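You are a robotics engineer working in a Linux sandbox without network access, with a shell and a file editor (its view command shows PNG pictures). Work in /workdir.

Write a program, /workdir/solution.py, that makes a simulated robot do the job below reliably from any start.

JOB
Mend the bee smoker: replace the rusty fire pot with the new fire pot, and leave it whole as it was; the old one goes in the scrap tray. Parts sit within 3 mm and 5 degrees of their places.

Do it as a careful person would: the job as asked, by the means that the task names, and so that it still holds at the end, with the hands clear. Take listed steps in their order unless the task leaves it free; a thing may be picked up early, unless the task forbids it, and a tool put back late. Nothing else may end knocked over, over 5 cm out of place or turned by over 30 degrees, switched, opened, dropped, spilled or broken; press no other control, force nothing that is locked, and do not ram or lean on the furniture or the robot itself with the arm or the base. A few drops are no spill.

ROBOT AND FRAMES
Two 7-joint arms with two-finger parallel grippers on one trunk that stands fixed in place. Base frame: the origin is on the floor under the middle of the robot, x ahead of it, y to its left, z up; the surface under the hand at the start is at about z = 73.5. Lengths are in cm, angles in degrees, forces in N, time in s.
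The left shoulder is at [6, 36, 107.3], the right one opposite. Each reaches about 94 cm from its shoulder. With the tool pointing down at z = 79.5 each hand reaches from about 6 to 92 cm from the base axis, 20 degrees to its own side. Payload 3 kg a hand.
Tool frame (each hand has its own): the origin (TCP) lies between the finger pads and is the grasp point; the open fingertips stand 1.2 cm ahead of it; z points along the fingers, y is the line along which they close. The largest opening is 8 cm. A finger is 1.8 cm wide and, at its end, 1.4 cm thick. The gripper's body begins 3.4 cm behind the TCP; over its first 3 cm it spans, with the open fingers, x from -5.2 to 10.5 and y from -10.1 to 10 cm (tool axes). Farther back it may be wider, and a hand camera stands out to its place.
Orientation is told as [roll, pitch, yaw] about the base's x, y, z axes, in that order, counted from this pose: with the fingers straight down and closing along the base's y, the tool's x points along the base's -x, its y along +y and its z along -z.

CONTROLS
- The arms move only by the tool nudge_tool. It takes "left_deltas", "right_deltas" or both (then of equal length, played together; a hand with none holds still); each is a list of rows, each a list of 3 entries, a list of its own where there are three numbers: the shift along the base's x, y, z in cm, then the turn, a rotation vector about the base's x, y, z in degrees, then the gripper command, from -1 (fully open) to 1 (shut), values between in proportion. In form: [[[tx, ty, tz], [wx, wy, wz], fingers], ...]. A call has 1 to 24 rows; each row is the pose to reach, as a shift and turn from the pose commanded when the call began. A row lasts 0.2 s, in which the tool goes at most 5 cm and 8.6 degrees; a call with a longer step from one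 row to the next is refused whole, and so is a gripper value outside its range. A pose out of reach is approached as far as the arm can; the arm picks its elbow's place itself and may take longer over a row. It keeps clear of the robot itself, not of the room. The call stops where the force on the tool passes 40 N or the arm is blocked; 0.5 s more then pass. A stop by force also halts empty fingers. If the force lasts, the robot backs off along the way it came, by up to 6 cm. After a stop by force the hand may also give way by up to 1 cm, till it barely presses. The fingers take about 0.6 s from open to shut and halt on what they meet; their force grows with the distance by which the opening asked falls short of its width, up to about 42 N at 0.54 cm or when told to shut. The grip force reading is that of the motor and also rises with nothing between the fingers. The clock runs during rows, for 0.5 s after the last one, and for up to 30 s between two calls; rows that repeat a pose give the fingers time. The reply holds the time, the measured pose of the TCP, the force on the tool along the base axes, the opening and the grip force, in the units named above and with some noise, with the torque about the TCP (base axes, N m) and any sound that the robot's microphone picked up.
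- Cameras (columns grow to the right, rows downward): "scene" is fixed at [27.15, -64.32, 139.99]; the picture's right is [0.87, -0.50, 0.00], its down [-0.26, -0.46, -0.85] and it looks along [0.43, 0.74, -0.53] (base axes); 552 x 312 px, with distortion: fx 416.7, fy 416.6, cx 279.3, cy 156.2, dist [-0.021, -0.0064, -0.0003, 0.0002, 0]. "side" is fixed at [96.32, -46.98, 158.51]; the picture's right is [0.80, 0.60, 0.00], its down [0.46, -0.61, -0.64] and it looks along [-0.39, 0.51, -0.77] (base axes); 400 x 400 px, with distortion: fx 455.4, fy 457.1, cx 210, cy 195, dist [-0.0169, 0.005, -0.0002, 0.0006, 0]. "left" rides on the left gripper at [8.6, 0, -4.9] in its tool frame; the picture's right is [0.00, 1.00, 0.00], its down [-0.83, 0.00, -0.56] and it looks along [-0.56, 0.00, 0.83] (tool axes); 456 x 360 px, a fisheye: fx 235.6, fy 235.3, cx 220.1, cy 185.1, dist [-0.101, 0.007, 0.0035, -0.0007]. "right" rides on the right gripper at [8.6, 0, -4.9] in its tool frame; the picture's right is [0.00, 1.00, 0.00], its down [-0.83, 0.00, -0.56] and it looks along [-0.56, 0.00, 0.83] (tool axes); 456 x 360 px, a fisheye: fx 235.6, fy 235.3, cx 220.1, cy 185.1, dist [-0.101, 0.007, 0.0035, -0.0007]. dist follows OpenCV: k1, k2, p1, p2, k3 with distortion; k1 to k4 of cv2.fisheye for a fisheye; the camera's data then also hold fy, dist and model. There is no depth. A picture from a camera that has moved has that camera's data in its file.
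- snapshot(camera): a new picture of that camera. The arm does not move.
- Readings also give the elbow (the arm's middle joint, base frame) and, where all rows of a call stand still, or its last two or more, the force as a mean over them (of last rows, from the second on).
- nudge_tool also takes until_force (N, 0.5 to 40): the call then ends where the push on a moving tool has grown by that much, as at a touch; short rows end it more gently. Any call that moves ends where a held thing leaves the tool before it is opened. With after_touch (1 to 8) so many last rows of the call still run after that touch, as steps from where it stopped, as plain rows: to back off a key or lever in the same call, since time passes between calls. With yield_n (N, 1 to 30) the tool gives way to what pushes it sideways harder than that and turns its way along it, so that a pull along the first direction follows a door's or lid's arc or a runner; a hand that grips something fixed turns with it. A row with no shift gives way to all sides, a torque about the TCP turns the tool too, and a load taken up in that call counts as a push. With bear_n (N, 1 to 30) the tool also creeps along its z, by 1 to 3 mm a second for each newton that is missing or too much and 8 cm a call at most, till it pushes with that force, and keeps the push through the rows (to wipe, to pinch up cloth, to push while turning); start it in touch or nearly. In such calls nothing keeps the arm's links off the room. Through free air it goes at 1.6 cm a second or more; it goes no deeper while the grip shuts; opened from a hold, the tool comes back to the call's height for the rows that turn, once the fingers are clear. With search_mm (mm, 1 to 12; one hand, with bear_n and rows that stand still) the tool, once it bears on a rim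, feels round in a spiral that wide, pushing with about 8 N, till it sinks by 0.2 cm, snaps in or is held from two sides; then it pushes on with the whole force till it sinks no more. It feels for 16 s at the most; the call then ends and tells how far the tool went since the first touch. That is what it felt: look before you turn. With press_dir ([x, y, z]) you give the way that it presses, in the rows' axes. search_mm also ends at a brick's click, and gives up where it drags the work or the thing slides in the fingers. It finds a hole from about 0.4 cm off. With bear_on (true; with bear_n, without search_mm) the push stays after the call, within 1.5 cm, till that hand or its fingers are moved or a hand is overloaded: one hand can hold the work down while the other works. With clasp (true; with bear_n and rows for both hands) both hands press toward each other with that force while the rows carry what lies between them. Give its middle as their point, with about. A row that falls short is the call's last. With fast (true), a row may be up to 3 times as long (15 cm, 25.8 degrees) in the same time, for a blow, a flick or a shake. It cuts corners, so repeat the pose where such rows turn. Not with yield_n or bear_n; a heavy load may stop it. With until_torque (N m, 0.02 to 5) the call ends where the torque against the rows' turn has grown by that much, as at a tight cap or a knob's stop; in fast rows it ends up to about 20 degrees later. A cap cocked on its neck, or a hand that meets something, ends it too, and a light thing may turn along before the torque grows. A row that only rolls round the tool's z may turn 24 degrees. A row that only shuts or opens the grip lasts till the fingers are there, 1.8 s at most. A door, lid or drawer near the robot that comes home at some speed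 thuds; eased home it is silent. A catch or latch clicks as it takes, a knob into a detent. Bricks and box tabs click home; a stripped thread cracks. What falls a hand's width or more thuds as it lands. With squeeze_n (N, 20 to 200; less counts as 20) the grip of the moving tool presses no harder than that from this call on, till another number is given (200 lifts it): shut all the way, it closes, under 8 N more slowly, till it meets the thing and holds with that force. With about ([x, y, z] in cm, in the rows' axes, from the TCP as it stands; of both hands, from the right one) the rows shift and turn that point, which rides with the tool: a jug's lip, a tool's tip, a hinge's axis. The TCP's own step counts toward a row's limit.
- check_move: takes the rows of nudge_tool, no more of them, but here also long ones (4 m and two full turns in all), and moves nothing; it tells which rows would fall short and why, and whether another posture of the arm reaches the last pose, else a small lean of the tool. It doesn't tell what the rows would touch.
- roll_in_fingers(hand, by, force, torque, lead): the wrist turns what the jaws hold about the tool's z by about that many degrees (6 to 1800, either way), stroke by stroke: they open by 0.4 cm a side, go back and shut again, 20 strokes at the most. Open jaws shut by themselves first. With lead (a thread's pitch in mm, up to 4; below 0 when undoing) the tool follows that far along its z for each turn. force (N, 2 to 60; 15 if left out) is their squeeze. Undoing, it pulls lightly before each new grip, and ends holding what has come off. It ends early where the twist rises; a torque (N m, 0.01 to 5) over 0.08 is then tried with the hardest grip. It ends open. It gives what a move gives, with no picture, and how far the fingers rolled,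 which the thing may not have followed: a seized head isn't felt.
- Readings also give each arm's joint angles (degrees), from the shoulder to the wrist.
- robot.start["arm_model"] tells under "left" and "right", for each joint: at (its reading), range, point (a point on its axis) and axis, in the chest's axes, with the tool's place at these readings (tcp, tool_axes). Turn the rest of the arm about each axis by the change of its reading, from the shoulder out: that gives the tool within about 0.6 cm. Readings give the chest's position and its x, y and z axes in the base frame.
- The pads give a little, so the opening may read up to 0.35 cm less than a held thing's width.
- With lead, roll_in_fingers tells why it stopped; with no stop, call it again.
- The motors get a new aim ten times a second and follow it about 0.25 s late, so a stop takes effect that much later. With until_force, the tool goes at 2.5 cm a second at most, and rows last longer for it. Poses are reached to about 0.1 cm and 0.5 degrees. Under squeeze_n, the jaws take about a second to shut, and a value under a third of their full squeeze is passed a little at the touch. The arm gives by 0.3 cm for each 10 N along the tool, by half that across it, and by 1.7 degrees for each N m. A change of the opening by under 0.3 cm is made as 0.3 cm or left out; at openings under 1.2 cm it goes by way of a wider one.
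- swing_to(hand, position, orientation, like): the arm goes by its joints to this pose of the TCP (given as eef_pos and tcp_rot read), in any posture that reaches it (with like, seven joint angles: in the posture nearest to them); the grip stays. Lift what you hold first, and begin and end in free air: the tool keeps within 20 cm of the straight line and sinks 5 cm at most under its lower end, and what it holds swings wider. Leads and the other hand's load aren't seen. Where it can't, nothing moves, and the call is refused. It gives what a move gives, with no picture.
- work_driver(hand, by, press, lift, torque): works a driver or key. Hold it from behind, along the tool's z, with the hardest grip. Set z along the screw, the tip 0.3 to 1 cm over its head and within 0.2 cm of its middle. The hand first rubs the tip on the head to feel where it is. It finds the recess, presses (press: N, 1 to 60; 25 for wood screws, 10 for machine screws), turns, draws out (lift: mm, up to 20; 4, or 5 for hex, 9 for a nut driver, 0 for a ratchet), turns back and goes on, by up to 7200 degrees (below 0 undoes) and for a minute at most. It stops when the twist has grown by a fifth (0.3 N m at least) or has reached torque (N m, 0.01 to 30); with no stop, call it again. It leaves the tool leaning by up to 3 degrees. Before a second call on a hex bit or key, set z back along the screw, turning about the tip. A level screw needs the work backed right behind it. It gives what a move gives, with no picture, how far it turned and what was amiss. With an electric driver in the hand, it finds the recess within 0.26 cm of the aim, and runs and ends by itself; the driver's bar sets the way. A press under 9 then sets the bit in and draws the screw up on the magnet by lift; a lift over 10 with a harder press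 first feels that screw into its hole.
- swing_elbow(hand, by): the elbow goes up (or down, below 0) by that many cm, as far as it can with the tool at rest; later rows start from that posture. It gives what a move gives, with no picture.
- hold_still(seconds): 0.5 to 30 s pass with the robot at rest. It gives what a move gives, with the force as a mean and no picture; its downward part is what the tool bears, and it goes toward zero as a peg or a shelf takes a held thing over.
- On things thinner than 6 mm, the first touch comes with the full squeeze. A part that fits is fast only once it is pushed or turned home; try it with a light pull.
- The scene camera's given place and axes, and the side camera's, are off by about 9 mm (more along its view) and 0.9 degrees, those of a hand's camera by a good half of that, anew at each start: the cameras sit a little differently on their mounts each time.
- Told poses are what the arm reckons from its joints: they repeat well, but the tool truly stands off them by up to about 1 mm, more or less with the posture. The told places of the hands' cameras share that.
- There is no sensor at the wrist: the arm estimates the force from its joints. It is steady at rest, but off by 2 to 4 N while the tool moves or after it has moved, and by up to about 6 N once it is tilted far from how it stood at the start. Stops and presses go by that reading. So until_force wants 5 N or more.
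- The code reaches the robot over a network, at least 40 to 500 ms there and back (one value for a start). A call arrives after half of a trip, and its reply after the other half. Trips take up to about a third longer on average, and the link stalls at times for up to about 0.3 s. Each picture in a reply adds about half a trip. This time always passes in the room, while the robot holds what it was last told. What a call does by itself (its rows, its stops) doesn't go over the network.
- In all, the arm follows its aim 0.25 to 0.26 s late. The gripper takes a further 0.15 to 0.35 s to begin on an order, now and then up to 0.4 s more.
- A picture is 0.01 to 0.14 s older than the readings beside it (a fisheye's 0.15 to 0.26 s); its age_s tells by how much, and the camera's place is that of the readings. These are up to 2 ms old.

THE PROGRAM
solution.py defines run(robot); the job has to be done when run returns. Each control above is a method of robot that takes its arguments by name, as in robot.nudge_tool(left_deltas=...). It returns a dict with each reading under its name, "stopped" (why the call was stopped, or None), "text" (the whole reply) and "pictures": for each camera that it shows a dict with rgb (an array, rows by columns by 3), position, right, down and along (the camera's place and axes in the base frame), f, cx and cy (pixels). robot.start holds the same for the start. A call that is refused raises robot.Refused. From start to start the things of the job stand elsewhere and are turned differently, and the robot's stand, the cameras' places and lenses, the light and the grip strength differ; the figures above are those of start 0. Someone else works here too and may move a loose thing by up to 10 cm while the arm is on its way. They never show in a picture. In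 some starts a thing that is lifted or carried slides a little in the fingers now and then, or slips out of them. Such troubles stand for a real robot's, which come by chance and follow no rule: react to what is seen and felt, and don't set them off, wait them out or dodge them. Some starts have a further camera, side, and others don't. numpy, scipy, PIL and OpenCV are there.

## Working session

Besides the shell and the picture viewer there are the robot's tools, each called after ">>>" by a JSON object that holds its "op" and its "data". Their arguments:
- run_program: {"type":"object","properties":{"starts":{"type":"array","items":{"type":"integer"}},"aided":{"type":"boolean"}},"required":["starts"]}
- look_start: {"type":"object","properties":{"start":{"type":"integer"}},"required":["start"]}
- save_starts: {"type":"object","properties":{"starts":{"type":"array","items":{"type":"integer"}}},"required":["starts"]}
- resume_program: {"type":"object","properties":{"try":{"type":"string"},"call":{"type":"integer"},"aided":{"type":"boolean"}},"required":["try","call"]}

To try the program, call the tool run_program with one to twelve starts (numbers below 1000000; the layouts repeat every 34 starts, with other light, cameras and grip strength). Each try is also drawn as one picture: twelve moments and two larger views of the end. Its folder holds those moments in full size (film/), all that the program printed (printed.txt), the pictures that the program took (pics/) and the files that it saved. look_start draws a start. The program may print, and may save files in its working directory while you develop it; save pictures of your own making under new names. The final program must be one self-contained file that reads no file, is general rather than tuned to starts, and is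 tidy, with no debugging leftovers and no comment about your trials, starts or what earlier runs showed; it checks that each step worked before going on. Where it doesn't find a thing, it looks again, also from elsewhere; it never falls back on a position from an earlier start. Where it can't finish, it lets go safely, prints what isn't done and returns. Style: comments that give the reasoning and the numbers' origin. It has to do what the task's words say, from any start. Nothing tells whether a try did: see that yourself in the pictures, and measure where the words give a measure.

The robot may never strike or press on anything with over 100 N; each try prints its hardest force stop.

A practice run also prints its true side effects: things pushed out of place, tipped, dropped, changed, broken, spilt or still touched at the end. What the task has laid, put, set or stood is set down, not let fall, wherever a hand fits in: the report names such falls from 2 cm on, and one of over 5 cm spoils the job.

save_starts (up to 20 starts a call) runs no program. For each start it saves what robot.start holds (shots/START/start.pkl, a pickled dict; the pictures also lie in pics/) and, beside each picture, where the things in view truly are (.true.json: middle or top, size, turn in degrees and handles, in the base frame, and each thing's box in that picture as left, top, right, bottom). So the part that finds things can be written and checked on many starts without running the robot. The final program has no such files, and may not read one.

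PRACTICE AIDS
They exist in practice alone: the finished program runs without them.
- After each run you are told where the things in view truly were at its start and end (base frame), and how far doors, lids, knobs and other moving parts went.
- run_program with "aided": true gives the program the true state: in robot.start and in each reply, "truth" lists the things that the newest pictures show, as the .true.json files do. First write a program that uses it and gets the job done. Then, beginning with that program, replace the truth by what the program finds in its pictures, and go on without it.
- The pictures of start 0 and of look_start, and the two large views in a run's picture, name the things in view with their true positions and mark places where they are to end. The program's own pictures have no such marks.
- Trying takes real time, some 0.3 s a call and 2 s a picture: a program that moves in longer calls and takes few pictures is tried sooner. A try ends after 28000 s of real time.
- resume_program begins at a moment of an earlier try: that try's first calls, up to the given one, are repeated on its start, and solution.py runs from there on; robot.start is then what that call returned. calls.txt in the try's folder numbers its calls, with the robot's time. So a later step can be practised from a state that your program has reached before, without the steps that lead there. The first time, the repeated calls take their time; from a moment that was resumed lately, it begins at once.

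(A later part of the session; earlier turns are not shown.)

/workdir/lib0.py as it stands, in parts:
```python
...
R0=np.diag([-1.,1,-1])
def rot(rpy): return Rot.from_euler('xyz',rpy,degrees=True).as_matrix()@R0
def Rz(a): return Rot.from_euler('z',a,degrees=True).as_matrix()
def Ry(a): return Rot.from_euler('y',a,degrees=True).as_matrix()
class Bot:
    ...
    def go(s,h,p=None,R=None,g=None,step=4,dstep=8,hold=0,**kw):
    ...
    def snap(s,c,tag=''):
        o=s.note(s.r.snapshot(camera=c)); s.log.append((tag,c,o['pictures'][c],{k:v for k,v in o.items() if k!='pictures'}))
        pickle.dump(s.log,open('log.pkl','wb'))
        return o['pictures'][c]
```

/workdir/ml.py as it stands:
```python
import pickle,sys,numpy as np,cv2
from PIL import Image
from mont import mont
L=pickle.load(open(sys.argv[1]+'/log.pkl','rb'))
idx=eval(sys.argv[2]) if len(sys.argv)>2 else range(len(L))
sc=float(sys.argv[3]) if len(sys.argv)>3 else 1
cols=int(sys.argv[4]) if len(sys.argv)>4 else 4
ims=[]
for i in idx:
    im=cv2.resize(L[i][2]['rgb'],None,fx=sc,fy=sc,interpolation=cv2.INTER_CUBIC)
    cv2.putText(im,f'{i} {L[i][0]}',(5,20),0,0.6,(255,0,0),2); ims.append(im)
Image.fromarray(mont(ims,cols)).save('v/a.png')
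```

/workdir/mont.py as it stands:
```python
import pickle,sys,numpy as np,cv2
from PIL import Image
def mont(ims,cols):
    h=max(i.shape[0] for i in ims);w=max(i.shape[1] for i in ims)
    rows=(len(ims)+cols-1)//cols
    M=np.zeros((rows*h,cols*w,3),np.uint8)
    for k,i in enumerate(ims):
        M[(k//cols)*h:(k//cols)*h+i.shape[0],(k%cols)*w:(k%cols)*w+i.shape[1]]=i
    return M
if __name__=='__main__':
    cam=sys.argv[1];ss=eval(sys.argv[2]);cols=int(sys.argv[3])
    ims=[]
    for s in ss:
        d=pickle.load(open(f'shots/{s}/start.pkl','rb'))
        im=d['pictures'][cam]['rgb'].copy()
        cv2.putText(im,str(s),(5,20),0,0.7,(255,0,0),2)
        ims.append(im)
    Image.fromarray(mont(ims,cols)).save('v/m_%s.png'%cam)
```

View /workdir/start0/pics/000_side.png

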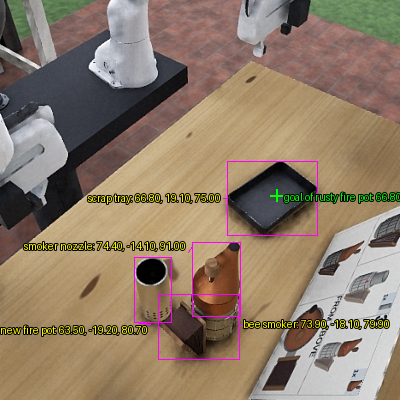

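View /workdir/v/a.png

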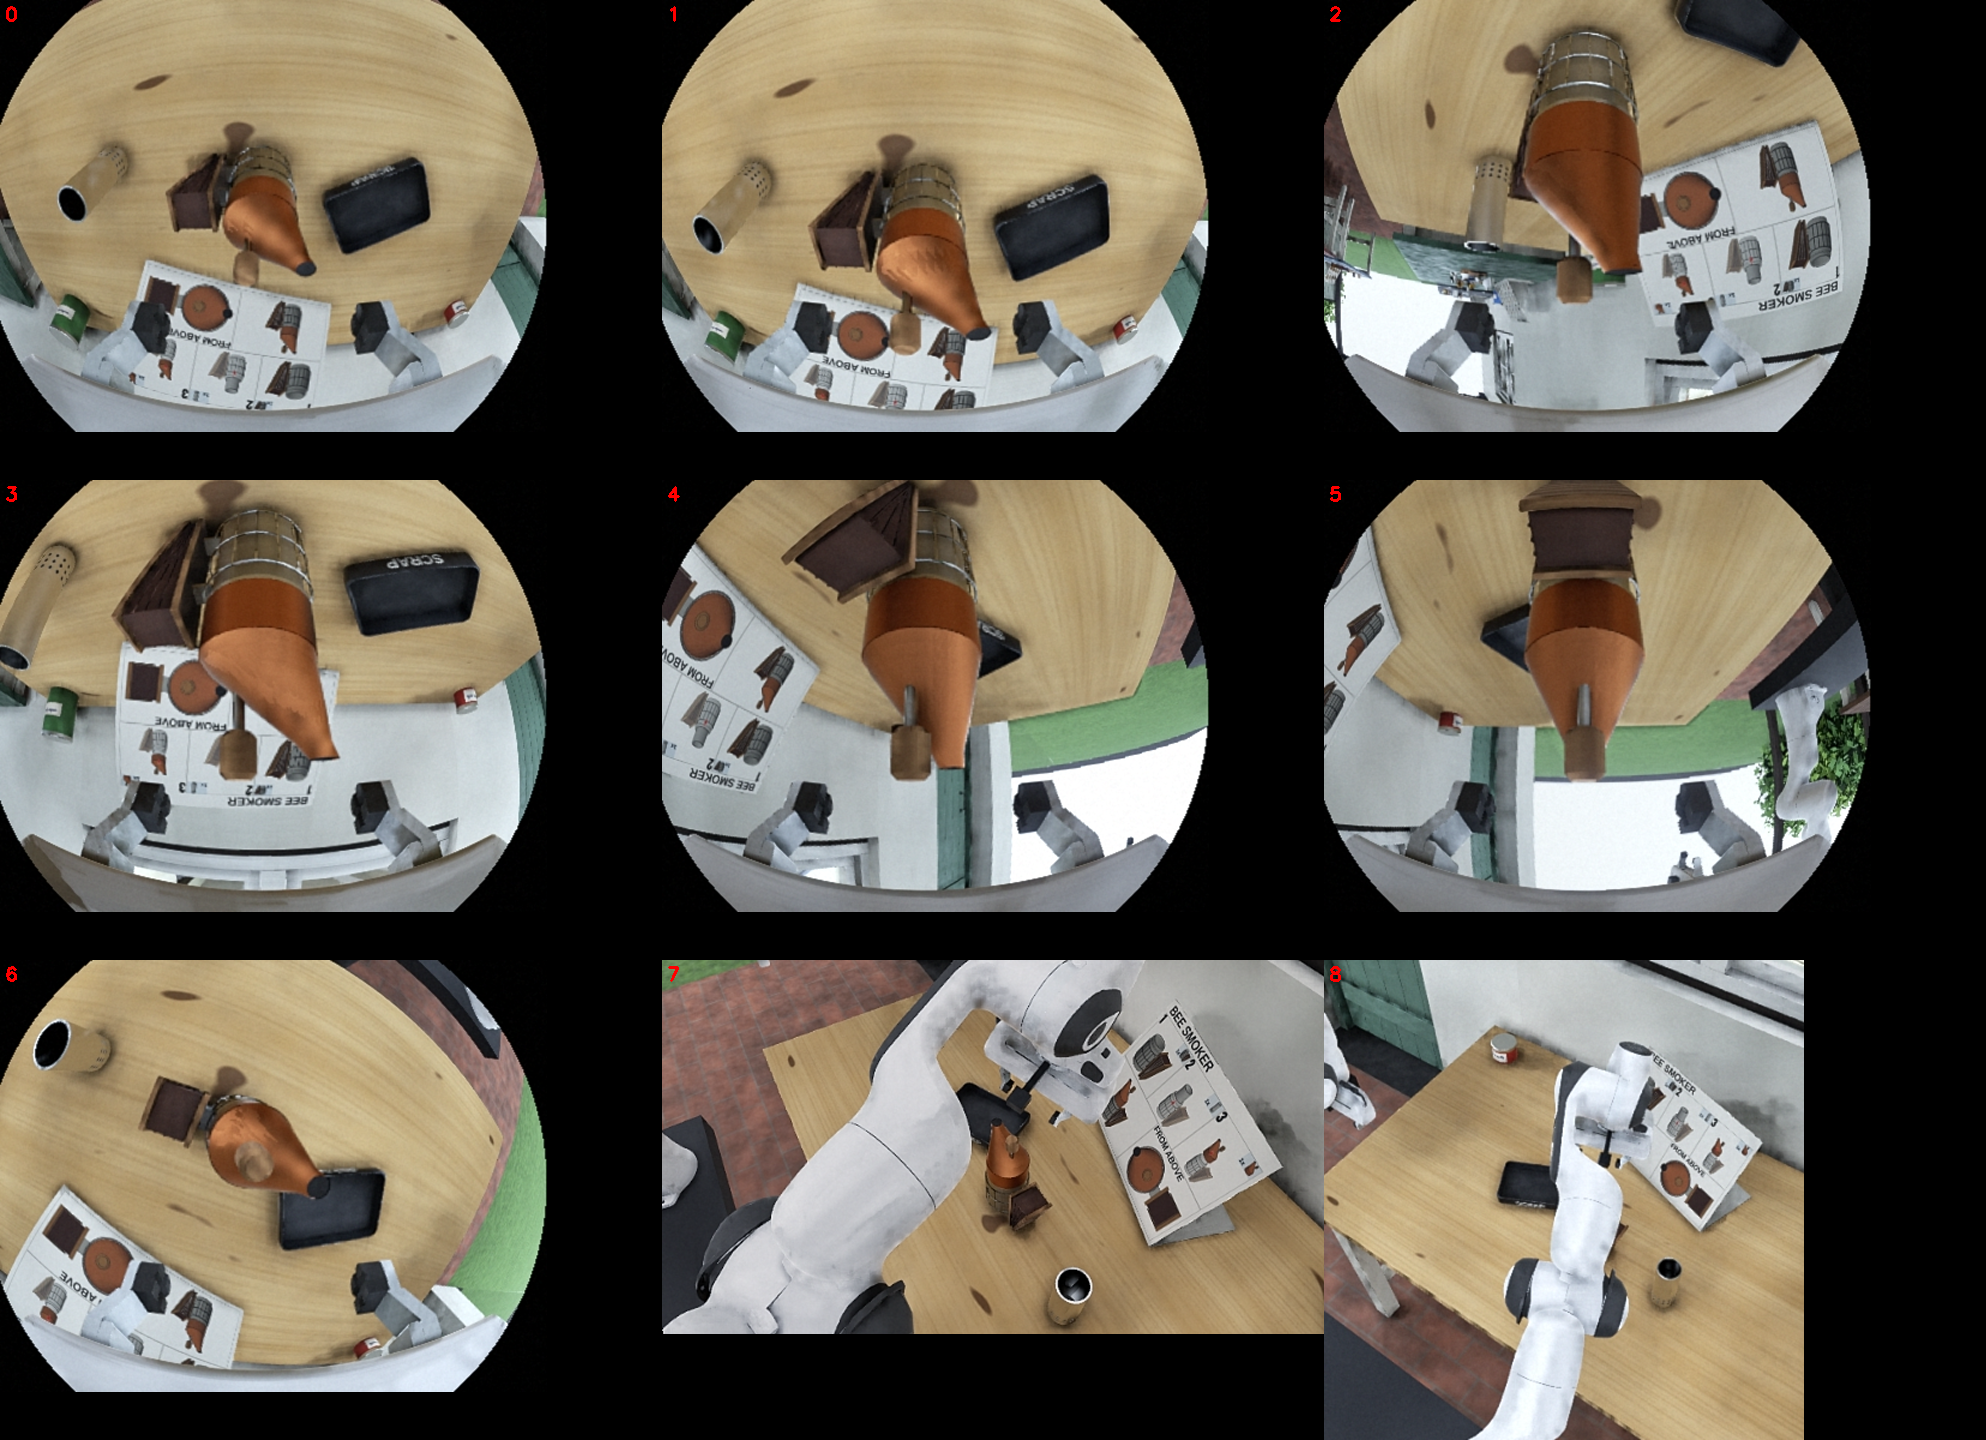

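```bash
cd /workdir && cat > e8.py <<'E'
def run(robot):
    b=Bot(robot)
    D=[]
    def rec(h,o,cmd):
        D.append(dict(h=h,cmd=cmd,o={k:v for k,v in o.items() if k not in('pictures','truth')}))
        print('   q',o[h+'_joint angles'],o[h+'_elbow'],'err',np.round(np.array(o[h+'_eef_pos'])-cmd[0],2), round(np.degrees(Rot.from_matrix(rot(o[h+'_tcp_rot'])@cmd[1].T).magnitude()),1))
        pickle.dump((robot.start['arm_model'],D),open('q.pkl','wb'))
    o=robot.check_move(right_deltas=[[[20,0,0],[0,0,0],-1],[[50,0,0],[0,0,0],-1],[[0,0,0],[0,0,-170],-1]])
    print({k:v for k,v in o.items() if k not in('pictures','truth')})
    o=robot.check_move(right_deltas=[[[10,0,0],[0,0,0],-1]])
    print({k:v for k,v in o.items() if k not in('pictures','truth')})
    o=robot.check_move(right_deltas=[[[0,50,0],[0,0,0],-1]])
    print({k:v for k,v in o.items() if k not in('pictures','truth')})
    b.go('left',[45,45,115])
    b.go('right',[55,-30,115])
    for h,sg in (('right',-1),('left',1)):
        sh=np.array([6,36*sg,0])
        def P(r,az,z): return sh+[r*np.cos(np.radians(az)),-sg*r*np.sin(np.radians(az)),z]
        def RR(az,t,roll): return Rz(-sg*az)@Ry(-t)@Rz(-sg*roll)@R0
        for r,az,z,a2,t,roll in [(70,20,112,20,0,0),(76,25,110,25,0,90),(76,25,110,25,0,180),(84,25,110,25,30,180),(90,25,110,25,55,180),(80,25,110,65,45,180),(70,25,110,100,45,90),(65,20,112,110,45,0),(65,20,114,20,45,0),(70,20,114,-30,45,0),(70,20,114,-60,30,0),(50,20,114,20,0,0),(50,20,114,20,60,90),(50,20,114,20,60,180),(50,20,114,20,-40,180),(50,20,114,20,-40,90),(50,20,114,20,-40,0),(45,-15,115,0,0,0)]:
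            p,R=P(r,az,z),RR(a2,t,roll)
            o=b.go(h,p,R); rec(h,o,(p,R))
            if (r,t,roll) in[(76,0,180),(84,30,180),(65,45,0),(70,0,0)] :
                for c in ('scene','side','left' if h=='right' else 'right'):
                    b.snap(c,str(len(D)-1))
E
cat lib0.py e8.py > solution.py
```

```text
(no output)
```

>>> {"op": "run_program", "data": {"starts": [0], "aided": true}}

```text
start 0: the program ran to its end; ended at 116 s after 71 calls; force stops 0; side effects: none; picture: runs/012_start0/film.png
truly, at the start (base frame, cm): bee smoker middle [73.9, -18.1, 79.9], turned -97.0 degrees; new fire pot middle [63.5, -19.2, 80.7], turned -79.0 degrees; smoker nozzle middle [74.4, -14.1, 91.0], turned -97.0 degrees; porch scrap top [66.8, 19.1, 73.9], turned -102.0 degrees; scrap tray middle [66.8, 19.1, 75.0], turned -102.0 degrees
truly, at the end (base frame, cm): bee smoker middle [73.9, -18.1, 79.9], turned -97.0 degrees; new fire pot middle [63.5, -19.2, 80.7], turned -79.0 degrees; smoker nozzle middle [74.4, -14.1, 91.0], turned -97.0 degrees; porch scrap top [66.8, 19.1, 73.9], turned -102.0 degrees
0.4, -9.5, 58.9, -162.5] [31.7, 46.3, 124.69] err [ 0.02  0.   -0.09] 0.2
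go left t 83.3 [67.1, 13.73, 111.97] [-0.3, -45.0, -109.5] F [1.3, -1.1, -1.4] T [-0.08, 0.07, -0.38] w 8.0 gf 0.0 None []
   q [-41.4, 37.7, 65.9, 90.3, 11.6, 73.1, -93.8] [27.5, 44.88, 130.19] err [ 0.02 -0.04 -0.03] 0.4
go left t 87.5 [67.03, 13.77, 113.97] [0.3, -44.9, -20.2] F [-0.5, -0.8, -2.1] T [0.09, -0.14, 0.03] w 8.0 gf 0.0 None []
   q [-41.9, 0.8, 61.7, 126.4, -3.3, 8.3, 2.5] [14.1, 33.5, 138.8] err [-0.05  0.   -0.03] 0.2
go left t 91.6 [71.79, 12.08, 113.98] [0.5, -45.1, 29.6] F [-0.2, -1.8, 1.2] T [0.39, 0.16, 0.23] w 8.0 gf 0.0 None []
   q [-11.8, 18.3, 44.4, 99.1, -63.5, 58.3, 89.7] [22.38, 33.51, 135.49] err [ 0.01  0.02 -0.02] 0.4
go left t 93.4 [71.76, 12.07, 113.94] [-0.2, -29.7, 59.9] F [2.2, -1.3, 0.8] T [0.4, 0.35, 0.25] w 8.0 gf 0.1 None []
   q [-1.7, 30.7, 41.3, 75.8, -49.4, 86.1, 102.0] [27.61, 31.19, 131.29] err [-0.02  0.01 -0.06] 0.4
go left t 96.5 [52.99, 18.94, 114.02] [-0.2, -0.3, -20.2] F [0.3, -1.1, -0.6] T [0.01, 0.05, 0.04] w 8.0 gf 0.1 None []
   q [-26.9, -15.1, 42.7, 120.4, 11.0, 71.0, -8.9] [6.41, 29.89, 139.38] err [0.01 0.04 0.02] 0.4
go left t 100.0 [52.99, 18.9, 114.06] [59.9, 0.3, -110.2] F [1.0, -1.6, -0.4] T [0.21, 0.13, 0.1] w 8.0 gf 0.2 None []
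   q [15.8, -22.1, 1.7, 159.7, -8.6, -17.7, -82.9] [1.8, 36.88, 139.7] err [0.01 0.   0.06] 0.4
go left t 103.2 [53.04, 18.93, 114.05] [-0.6, 59.9, 159.4] F [0.0, -3.2, 0.2] T [0.4, -0.02, 0.23] w 8.0 gf 0.1 None []
   q [-3.9, -21.9, 12.3, 156.5, -41.4, -19.9, -142.9] [1.79, 34.01, 139.6] err [0.06 0.03 0.05] 0.3
go left t 106.9 [53.02, 18.84, 114.01] [0.0, -40.0, 159.8] F [-0.2, -1.3, -1.3] T [0.21, -0.16, -0.15] w 8.0 gf 0.0 None []
   q [56.2, 22.7, -44.9, 83.7, 9.1, 119.6, -190.7] [20.59, 24.59, 134.2] err [ 0.04 -0.06  0.01] 0.2
go left t 110.0 [53.04, 18.85, 114.05] [-40.0, -0.2, -109.9] F [0.0, 2.5, -0.4] T [-0.23, -0.13, 0.01] w 8.0 gf 0.1 None []
   q [67.5, 30.0, -62.5, 83.1, 15.5, 121.4, -107.5] [20.09, 21.08, 132.79] err [ 0.06 -0.05  0.05] 0.2
go left t 113.1 [53.05, 18.83, 114.06] [0.3, 40.1, -19.8] F [0.5, 0.5, -1.4] T [-0.13, -0.03, -0.07] w 8.0 gf 0.0 None []
   q [75.3, 48.1, -84.7, 81.3, 27.8, 127.6, -31.7] [19.99, 14.81, 127.8] err [ 0.07 -0.07  0.06] 0.3
go left t 115.5 [49.54, 47.69, 115.0] [-0.1, 0.1, 0.0] F [0.1, -0.2, -0.5] T [0.13, -0.09, -0.08] w 8.0 gf 0.0 None []
   q [89.9, 45.0, -122.5, 125.0, 36.8, 84.7, -46.1] [12.99, 16.81, 132.82] err [0.07 0.04 0.  ] 0.1
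```

```bash
cd /workdir && head -c 2500 runs/012_start0/printed.txt; grep "   q" runs/012_start0/printed.txt; python ml.py runs/012_start0 "range(9)" 1.3 3
```

```text
{'stopped': None, 'text': 'right hand would fall short: row 2, 3 (row 2: the arm is stretched; short by 26.1 cm and 0.0 degrees; another posture of the arm reaches the last pose)', 'right hand would fall short': 'row 2, 3 (row 2: the arm is stretched; short by 26.1 cm and 0.0 degrees; another posture of the arm reaches the last pose)'}
{'stopped': None, 'text': 'every row is in reach', 'every row is in reach': ''}
{'stopped': None, 'text': 'right hand would fall short: row 1 (row 1: the arm would meet the other arm; short by 6.3 cm and 0.0 degrees; no clear posture reaches the last pose from here)', 'right hand would fall short': 'row 1 (row 1: the arm would meet the other arm; short by 6.3 cm and 0.0 degrees; no clear posture reaches the last pose from here)'}
go left t 3.7 [45.1, 44.98, 114.94] [0.0, 0.0, 0.0] F [0.9, -0.9, 0.3] T [0.19, 0.15, 0.03] w 8.0 gf 0.0 None []
go right t 4.8 [55.01, -29.92, 114.95] [-0.1, -0.1, 0.0] F [-0.4, -1.3, 0.9] T [0.02, -0.1, 0.27] w 8.0 gf 0.2 None []
go right t 7.0 [71.79, -12.05, 112.04] [0.1, 0.3, 20.0] F [-0.1, -1.0, 0.1] T [0.08, -0.26, -0.14] w 8.0 gf 0.2 None []
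   q [12.7, 28.2, 10.1, 72.2, -4.8, 80.3, 2.5] [27.2, -29.7, 131.32] err [0.01 0.01 0.04] 0.3
go right t 11.2 [74.81, -3.9, 109.96] [0.2, 0.0, 115.1] F [-1.1, -2.2, 1.7] T [0.35, -0.24, -0.17] w 8.0 gf 0.0 None []
   q [15.2, 48.6, 22.1, 43.1, -16.4, 90.6, -85.0] [32.89, -25.5, 122.49] err [-0.07 -0.02 -0.04] 0.2
go right t 14.3 [74.9, -3.91, 109.93] [0.1, 0.2, -154.6] F [0.1, -0.1, 1.1] T [-0.04, -0.06, -0.01] w 8.0 gf 0.0 None []
   q [10.9, 49.8, 32.2, 43.7, -24.1, 91.0, -172.9] [33.3, -26.29, 122.31] err [ 0.02 -0.03 -0.07] 0.5
go right t 16.9 [82.11, -0.5, 109.98] [0.1, 30.0, -155.0] F [-0.1, -0.5, 0.4] T [-0.09, -0.17, 0.04] w 8.0 gf 0.1 None []
   q [5.0, 44.9, 32.3, 63.8, -29.4, 47.7, -167.3] [32.79, -29.19, 124.8] err [-0.02  0.   -0.02] 0.1
go right t 19.6 [87.58, 2.08, 110.09] [0.2, 55.0, -154.9] F [1.0, -2.4, 0.2] T [-0.09, -0.11, 0.28] w 8.0 gf 0.0 None []
   q [9.2, 52.6, 24.4, 60.2, -39.3, 17.0, -158.1] [34.7, -27.91, 120.51] err [0.01 0.04 0.09] 0.1
go right t 21.6 [78.44, -2.16, 110.02] [0.3, 45.0, -114.9] F [0.9, -0.6, 0.2] T [-0.08, 0.04, -0.05] w 8.0 gf 0.0 None []
   q [-27.9, 59.9, 74.2, 82.5, -37.8, 38.3, -208.5] [34.89, -42.29, 121.21] err [-0.06  0.03  0.02] 0.2
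go right t 24.1 [69.41, -6.39, 110.04] [-45.1, 0.1, -170.0] F [0.1, -1.1, 1.3] T [0.0, 0.01, 0.12] w 8.0 gf 0.0 None []
   q [-38.8, 53.3, 77.4, 90.5, -9.5, 58.8, -162.3]   q [12.7, 28.2, 10.1, 72.2, -4.8, 80.3, 2.5] [27.2, -29.7, 131.32] err [0.01 0.01 0.04] 0.3
   q [15.2, 48.6, 22.1, 43.1, -16.4, 90.6, -85.0] [32.89, -25.5, 122.49] err [-0.07 -0.02 -0.04] 0.2
   q [10.9, 49.8, 32.2, 43.7, -24.1, 91.0, -172.9] [33.3, -26.29, 122.31] err [ 0.02 -0.03 -0.07] 0.5
   q [5.0, 44.9, 32.3, 63.8, -29.4, 47.7, -167.3] [32.79, -29.19, 124.8] err [-0.02  0.   -0.02] 0.1
   q [9.2, 52.6, 24.4, 60.2, -39.3, 17.0, -158.1] [34.7, -27.91, 120.51] err [0.01 0.04 0.09] 0.1
   q [-27.9, 59.9, 74.2, 82.5, -37.8, 38.3, -208.5] [34.89, -42.29, 121.21] err [-0.06  0.03  0.02] 0.2
   q [-38.8, 53.3, 77.4, 90.5, -9.5, 58.8, -162.3] [31.6, -46.3, 124.71] err [-0.03  0.03  0.04] 0.1
   q [-41.5, 37.8, 66.0, 90.2, 11.7, 73.1, -94.1] [27.49, -44.99, 130.19] err [ 0.08 -0.03  0.03] 0.3
   q [-42.7, 0.7, 62.5, 126.5, -2.6, 8.2, 2.0] [14.01, -33.47, 138.89] err [-0.03 -0.06  0.03] 0.1
   q [-12.3, 18.4, 44.9, 99.2, -63.9, 58.5, 90.4] [22.41, -33.6, 135.39] err [ 0.01 -0.   -0.01] 0.4
   q [-1.6, 31.1, 41.7, 75.4, -50.1, 86.8, 102.0] [27.71, -31.1, 131.21] err [-0.03 -0.02 -0.03] 0.3
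   q [-27.7, -15.3, 43.5, 120.3, 11.1, 71.0, -8.9] [6.41, -29.79, 139.4] err [ 0.03 -0.03  0.  ] 0.3
   q [16.6, -21.9, 1.8, 159.9, -5.6, -18.3, -85.2] [1.92, -36.89, 139.68] err [-0.01 -0.    0.02] 0.3
   q [-5.8, -21.9, 13.9, 156.2, -42.9, -20.3, -141.3] [1.9, -33.61, 139.61] err [ 0.06 -0.04 -0.07] 0.4
   q [53.8, 21.6, -41.6, 84.0, 8.4, 119.2, -189.5] [20.69, -25.2, 134.41] err [-0.03  0.05  0.05] 0.3
   q [66.8, 29.2, -61.1, 83.3, 14.8, 121.2, -106.7] [20.1, -21.5, 133.0] err [ 0.03 -0.05  0.01] 0.2
   q [75.1, 46.2, -83.0, 81.5, 26.8, 126.9, -30.3] [20.0, -15.4, 128.5] err [0.03 0.06 0.04] 0.1
   q [92.2, 43.3, -123.6, 125.7, 35.3, 83.2, -44.6] [12.21, -17.4, 133.4] err [-0.07  0.03  0.  ] 0.3
   q [16.1, 27.9, 5.5, 72.5, -2.7, 79.6, 1.5] [27.01, 29.11, 131.42] err [ 0.07 -0.09 -0.02] 0.1
   q [16.7, 47.9, 18.3, 43.5, -13.6, 90.1, -85.8] [32.69, 25.3, 122.71] err [-0.01  0.09  0.12] 0.1
   q [11.9, 49.0, 29.1, 44.2, -21.6, 90.4, -173.4] [33.09, 26.19, 122.6] err [0.02 0.08 0.  ] 0.2
   q [6.7, 44.3, 29.4, 63.6, -26.2, 47.6, -168.7] [32.5, 28.8, 124.88] err [ 0.02 -0.01  0.04] 0.3
   q [10.6, 52.0, 21.9, 60.8, -35.5, 16.3, -160.0] [34.51, 27.51, 120.71] err [-0.04 -0.03  0.02] 0.1
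   q [-27.7, 60.0, 74.2, 82.1, -37.6, 38.6, -208.7] [34.91, 42.2, 121.19] err [-0.01 -0.11  0.03] 0.1
   q [-38.8, 53.5, 77.3, 90.4, -9.5, 58.9, -162.5] [31.7, 46.3, 124.69] err [ 0.02  0.   -0.09] 0.2
   q [-41.4, 37.7, 65.9, 90.3, 11.6, 73.1, -93.8] [27.5, 44.88, 130.19] err [ 0.02 -0.04 -0.03] 0.4
   q [-41.9, 0.8, 61.7, 126.4, -3.3, 8.3, 2.5] [14.1, 33.5, 138.8] err [-0.05  0.   -0.03] 0.2
   q [-11.8, 18.3, 44.4, 99.1, -63.5, 58.3, 89.7] [22.38, 33.51, 135.49] err [ 0.01  0.02 -0.02] 0.4
   q [-1.7, 30.7, 41.3, 75.8, -49.4, 86.1, 102.0] [27.61, 31.19, 131.29] err [-0.02  0.01 -0.06] 0.4
   q [-26.9, -15.1, 42.7, 120.4, 11.0, 71.0, -8.9] [6.41, 29.89, 139.38] err [0.01 0.04 0.02] 0.4
   q [15.8, -22.1, 1.7, 159.7, -8.6, -17.7, -82.9] [1.8, 36.88, 139.7] err [0.01 0.   0.06] 0.4
   q [-3.9, -21.9, 12.3, 156.5, -41.4, -19.9, -142.9] [1.79, 34.01, 139.6] err [0.06 0.03 0.05] 0.3
   q [56.2, 22.7, -44.9, 83.7, 9.1, 119.6, -190.7] [20.59, 24.59, 134.2] err [ 0.04 -0.06  0.01] 0.2
   q [67.5, 30.0, -62.5, 83.1, 15.5, 121.4, -107.5] [20.09, 21.08, 132.79] err [ 0.06 -0.05  0.05] 0.2
   q [75.3, 48.1, -84.7, 81.3, 27.8, 127.6, -31.7] [19.99, 14.81, 127.8] err [ 0.07 -0.07  0.06] 0.3
   q [89.9, 45.0, -122.5, 125.0, 36.8, 84.7, -46.1] [12.99, 16.81, 132.82] err [0.07 0.04 0.  ] 0.1
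```

View /workdir/v/a.png

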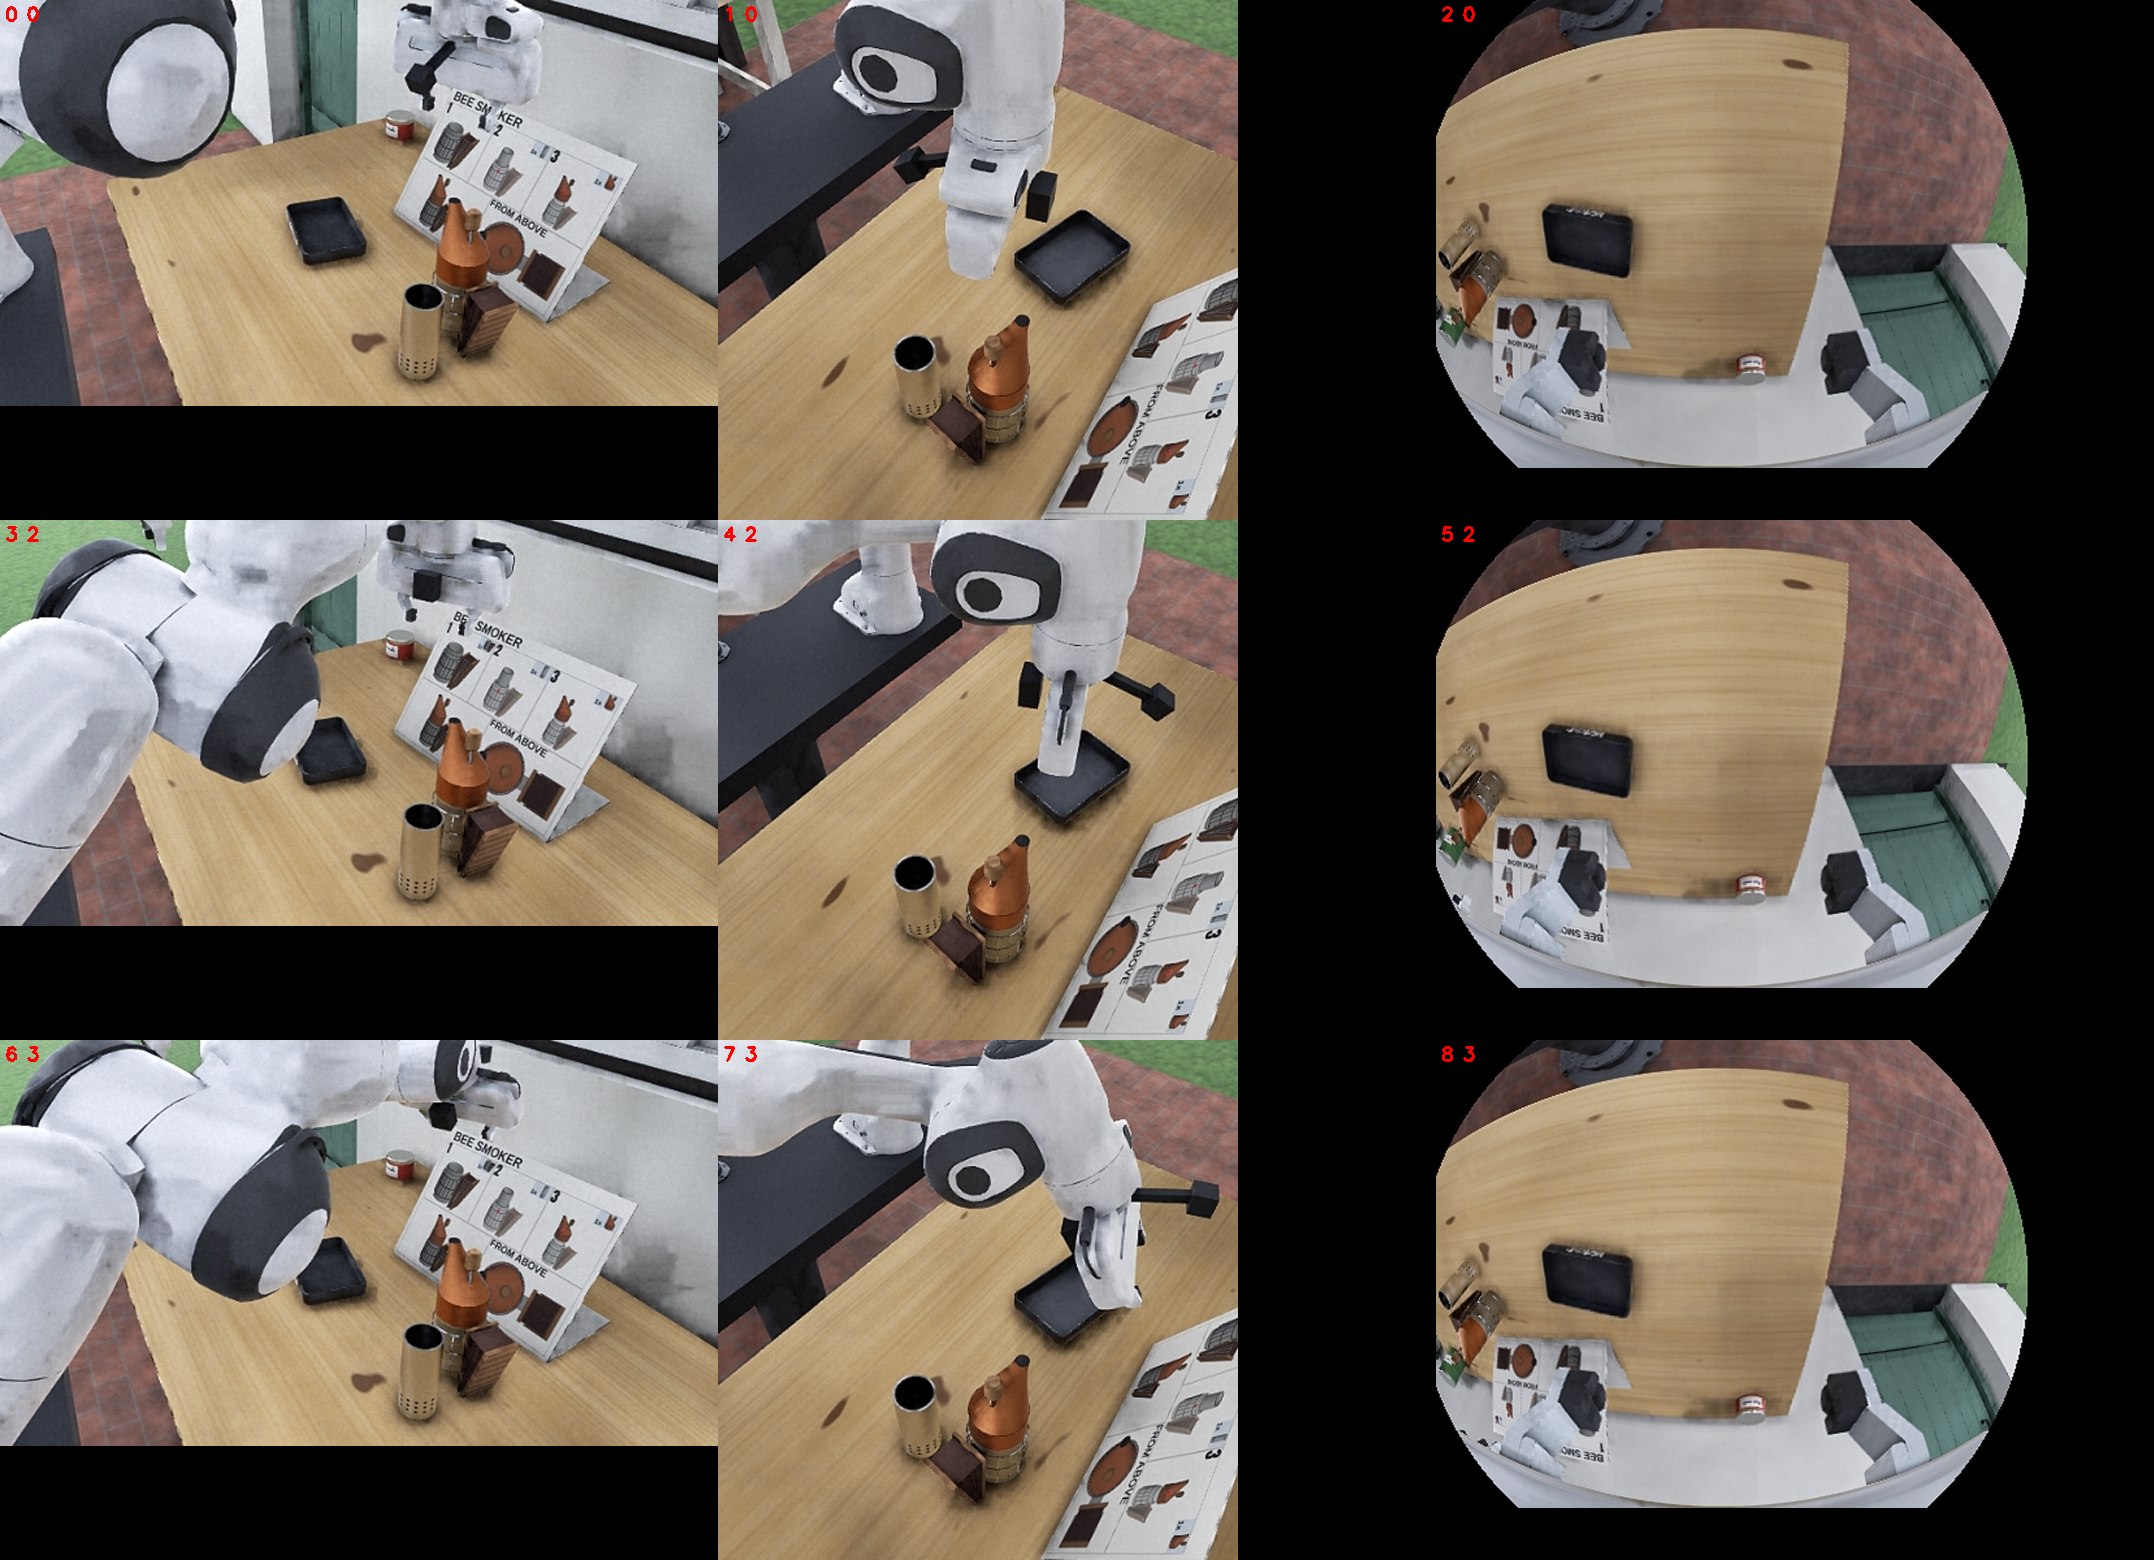

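```bash
mkdir -p /workdir/src && cd /workdir && cat > t1.py <<'E'
import pickle,numpy as np
from lib0 import *
M,D=pickle.load(open('runs/012_start0/q.pkl','rb'))
def rodr(a,t):
    K=np.array([[0,-a[2],a[1]],[a[2],0,-a[0]],[-a[1],a[0],0]])
    return np.eye(3)+np.sin(t)*K+(1-np.cos(t))*K@K
def fk(m,q):
    R=np.eye(3);t=np.array([0,0,107.3]);P=[];A=[]
    for i in range(7):
        a=np.array(m['axis'][i]);a/=np.linalg.norm(a);p=np.array(m['point'][i])
        P.append(R@p+t);A.append(R@a)
        Q=rodr(a,np.radians(q[i]-m['at'][i]))
        t=t+R@(p-Q@p);R=R@Q
    return R@m['tcp']+t,R@np.array(m['tool_axes']).T,np.array(P),np.array(A)
def track(m,q,p1,R1,W,k,qr):
    p0,Ra,_,_=fk(m,q); w=Rot.from_matrix(R1@Ra.T).as_rotvec()
    n=2*max(1,int(np.ceil(max(np.linalg.norm(p1-p0)/4,np.degrees(np.linalg.norm(w))/8))))
    lo,hi=np.array(m['range']).T
    for i in range(1,n+1):
        p=p0+(p1-p0)*i/n;R=Rot.from_rotvec(w*i/n).as_matrix()@Ra
        for it in range(4):
            pp,RR,P,A=fk(m,q)
            J=np.vstack([np.cross(A,pp-P).T/100,A.T]);e=np.r_[(p-pp)/100,Rot.from_matrix(R@RR.T).as_rotvec()]
            Jp=(W[:,None]*J.T)@np.linalg.inv(J@(W[:,None]*J.T)+1e-5*np.eye(6))
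            dq=np.degrees(Jp@e)
            if it==0: dq+=(np.eye(7)-Jp@J)@(k*(qr-q))
            q=np.clip(q+dq,lo,hi)
    return q
for h in('right','left'):
    DD=[d for d in D if d['h']==h];m=M[h]
    print('fk err',max(np.linalg.norm(fk(m,d['o'][h+'_joint angles'])[0]-d['o'][h+'_eef_pos']) for d in DD))
    for k in (0,0.002,0.005,0.01):
      E=[]
      for a,b in zip(DD,DD[1:]):
        q=track(m,np.array(a['o'][h+'_joint angles']),*b['cmd'],np.ones(7),k,np.array([0,0,0,110,0,70,0]))
        E.append(np.abs(q-b['o'][h+'_joint angles']).max())
      print(k,np.round(E))
E
python t1.py
```

```text
fk err 0.12903076654715565
0 [0. 1. 0. 0. 7. 0. 0. 1. 2. 1. 0. 1. 2. 9. 2. 0. 1.]
0.002 [0. 1. 0. 0. 7. 0. 0. 1. 1. 0. 2. 1. 0. 7. 7. 4. 1.]
0.005 [ 0.  1.  0.  0.  7.  0.  1.  1.  1.  1.  4.  5.  2.  5. 13. 10.  2.]
0.01 [ 1.  2.  1.  0.  7.  1.  2.  3.  3.  3.  9.  9.  5.  2. 23. 20.  4.]
fk err 0.11050448663885055
0 [0. 1. 1. 0. 8. 0. 0. 2. 2. 1. 1. 3. 2. 3. 1. 1. 1.]
0.002 [0. 1. 1. 0. 8. 0. 0. 1. 1. 0. 1. 1. 4. 2. 4. 4. 2.]
0.005 [ 0.  1.  1.  0.  7.  0.  1.  0.  0.  1.  4.  2.  5.  0. 11. 10.  3.]
0.01 [ 0.  1.  1.  0.  7.  1.  2.  3.  3.  4.  8.  7.  8.  3. 21. 20.  5.]
```

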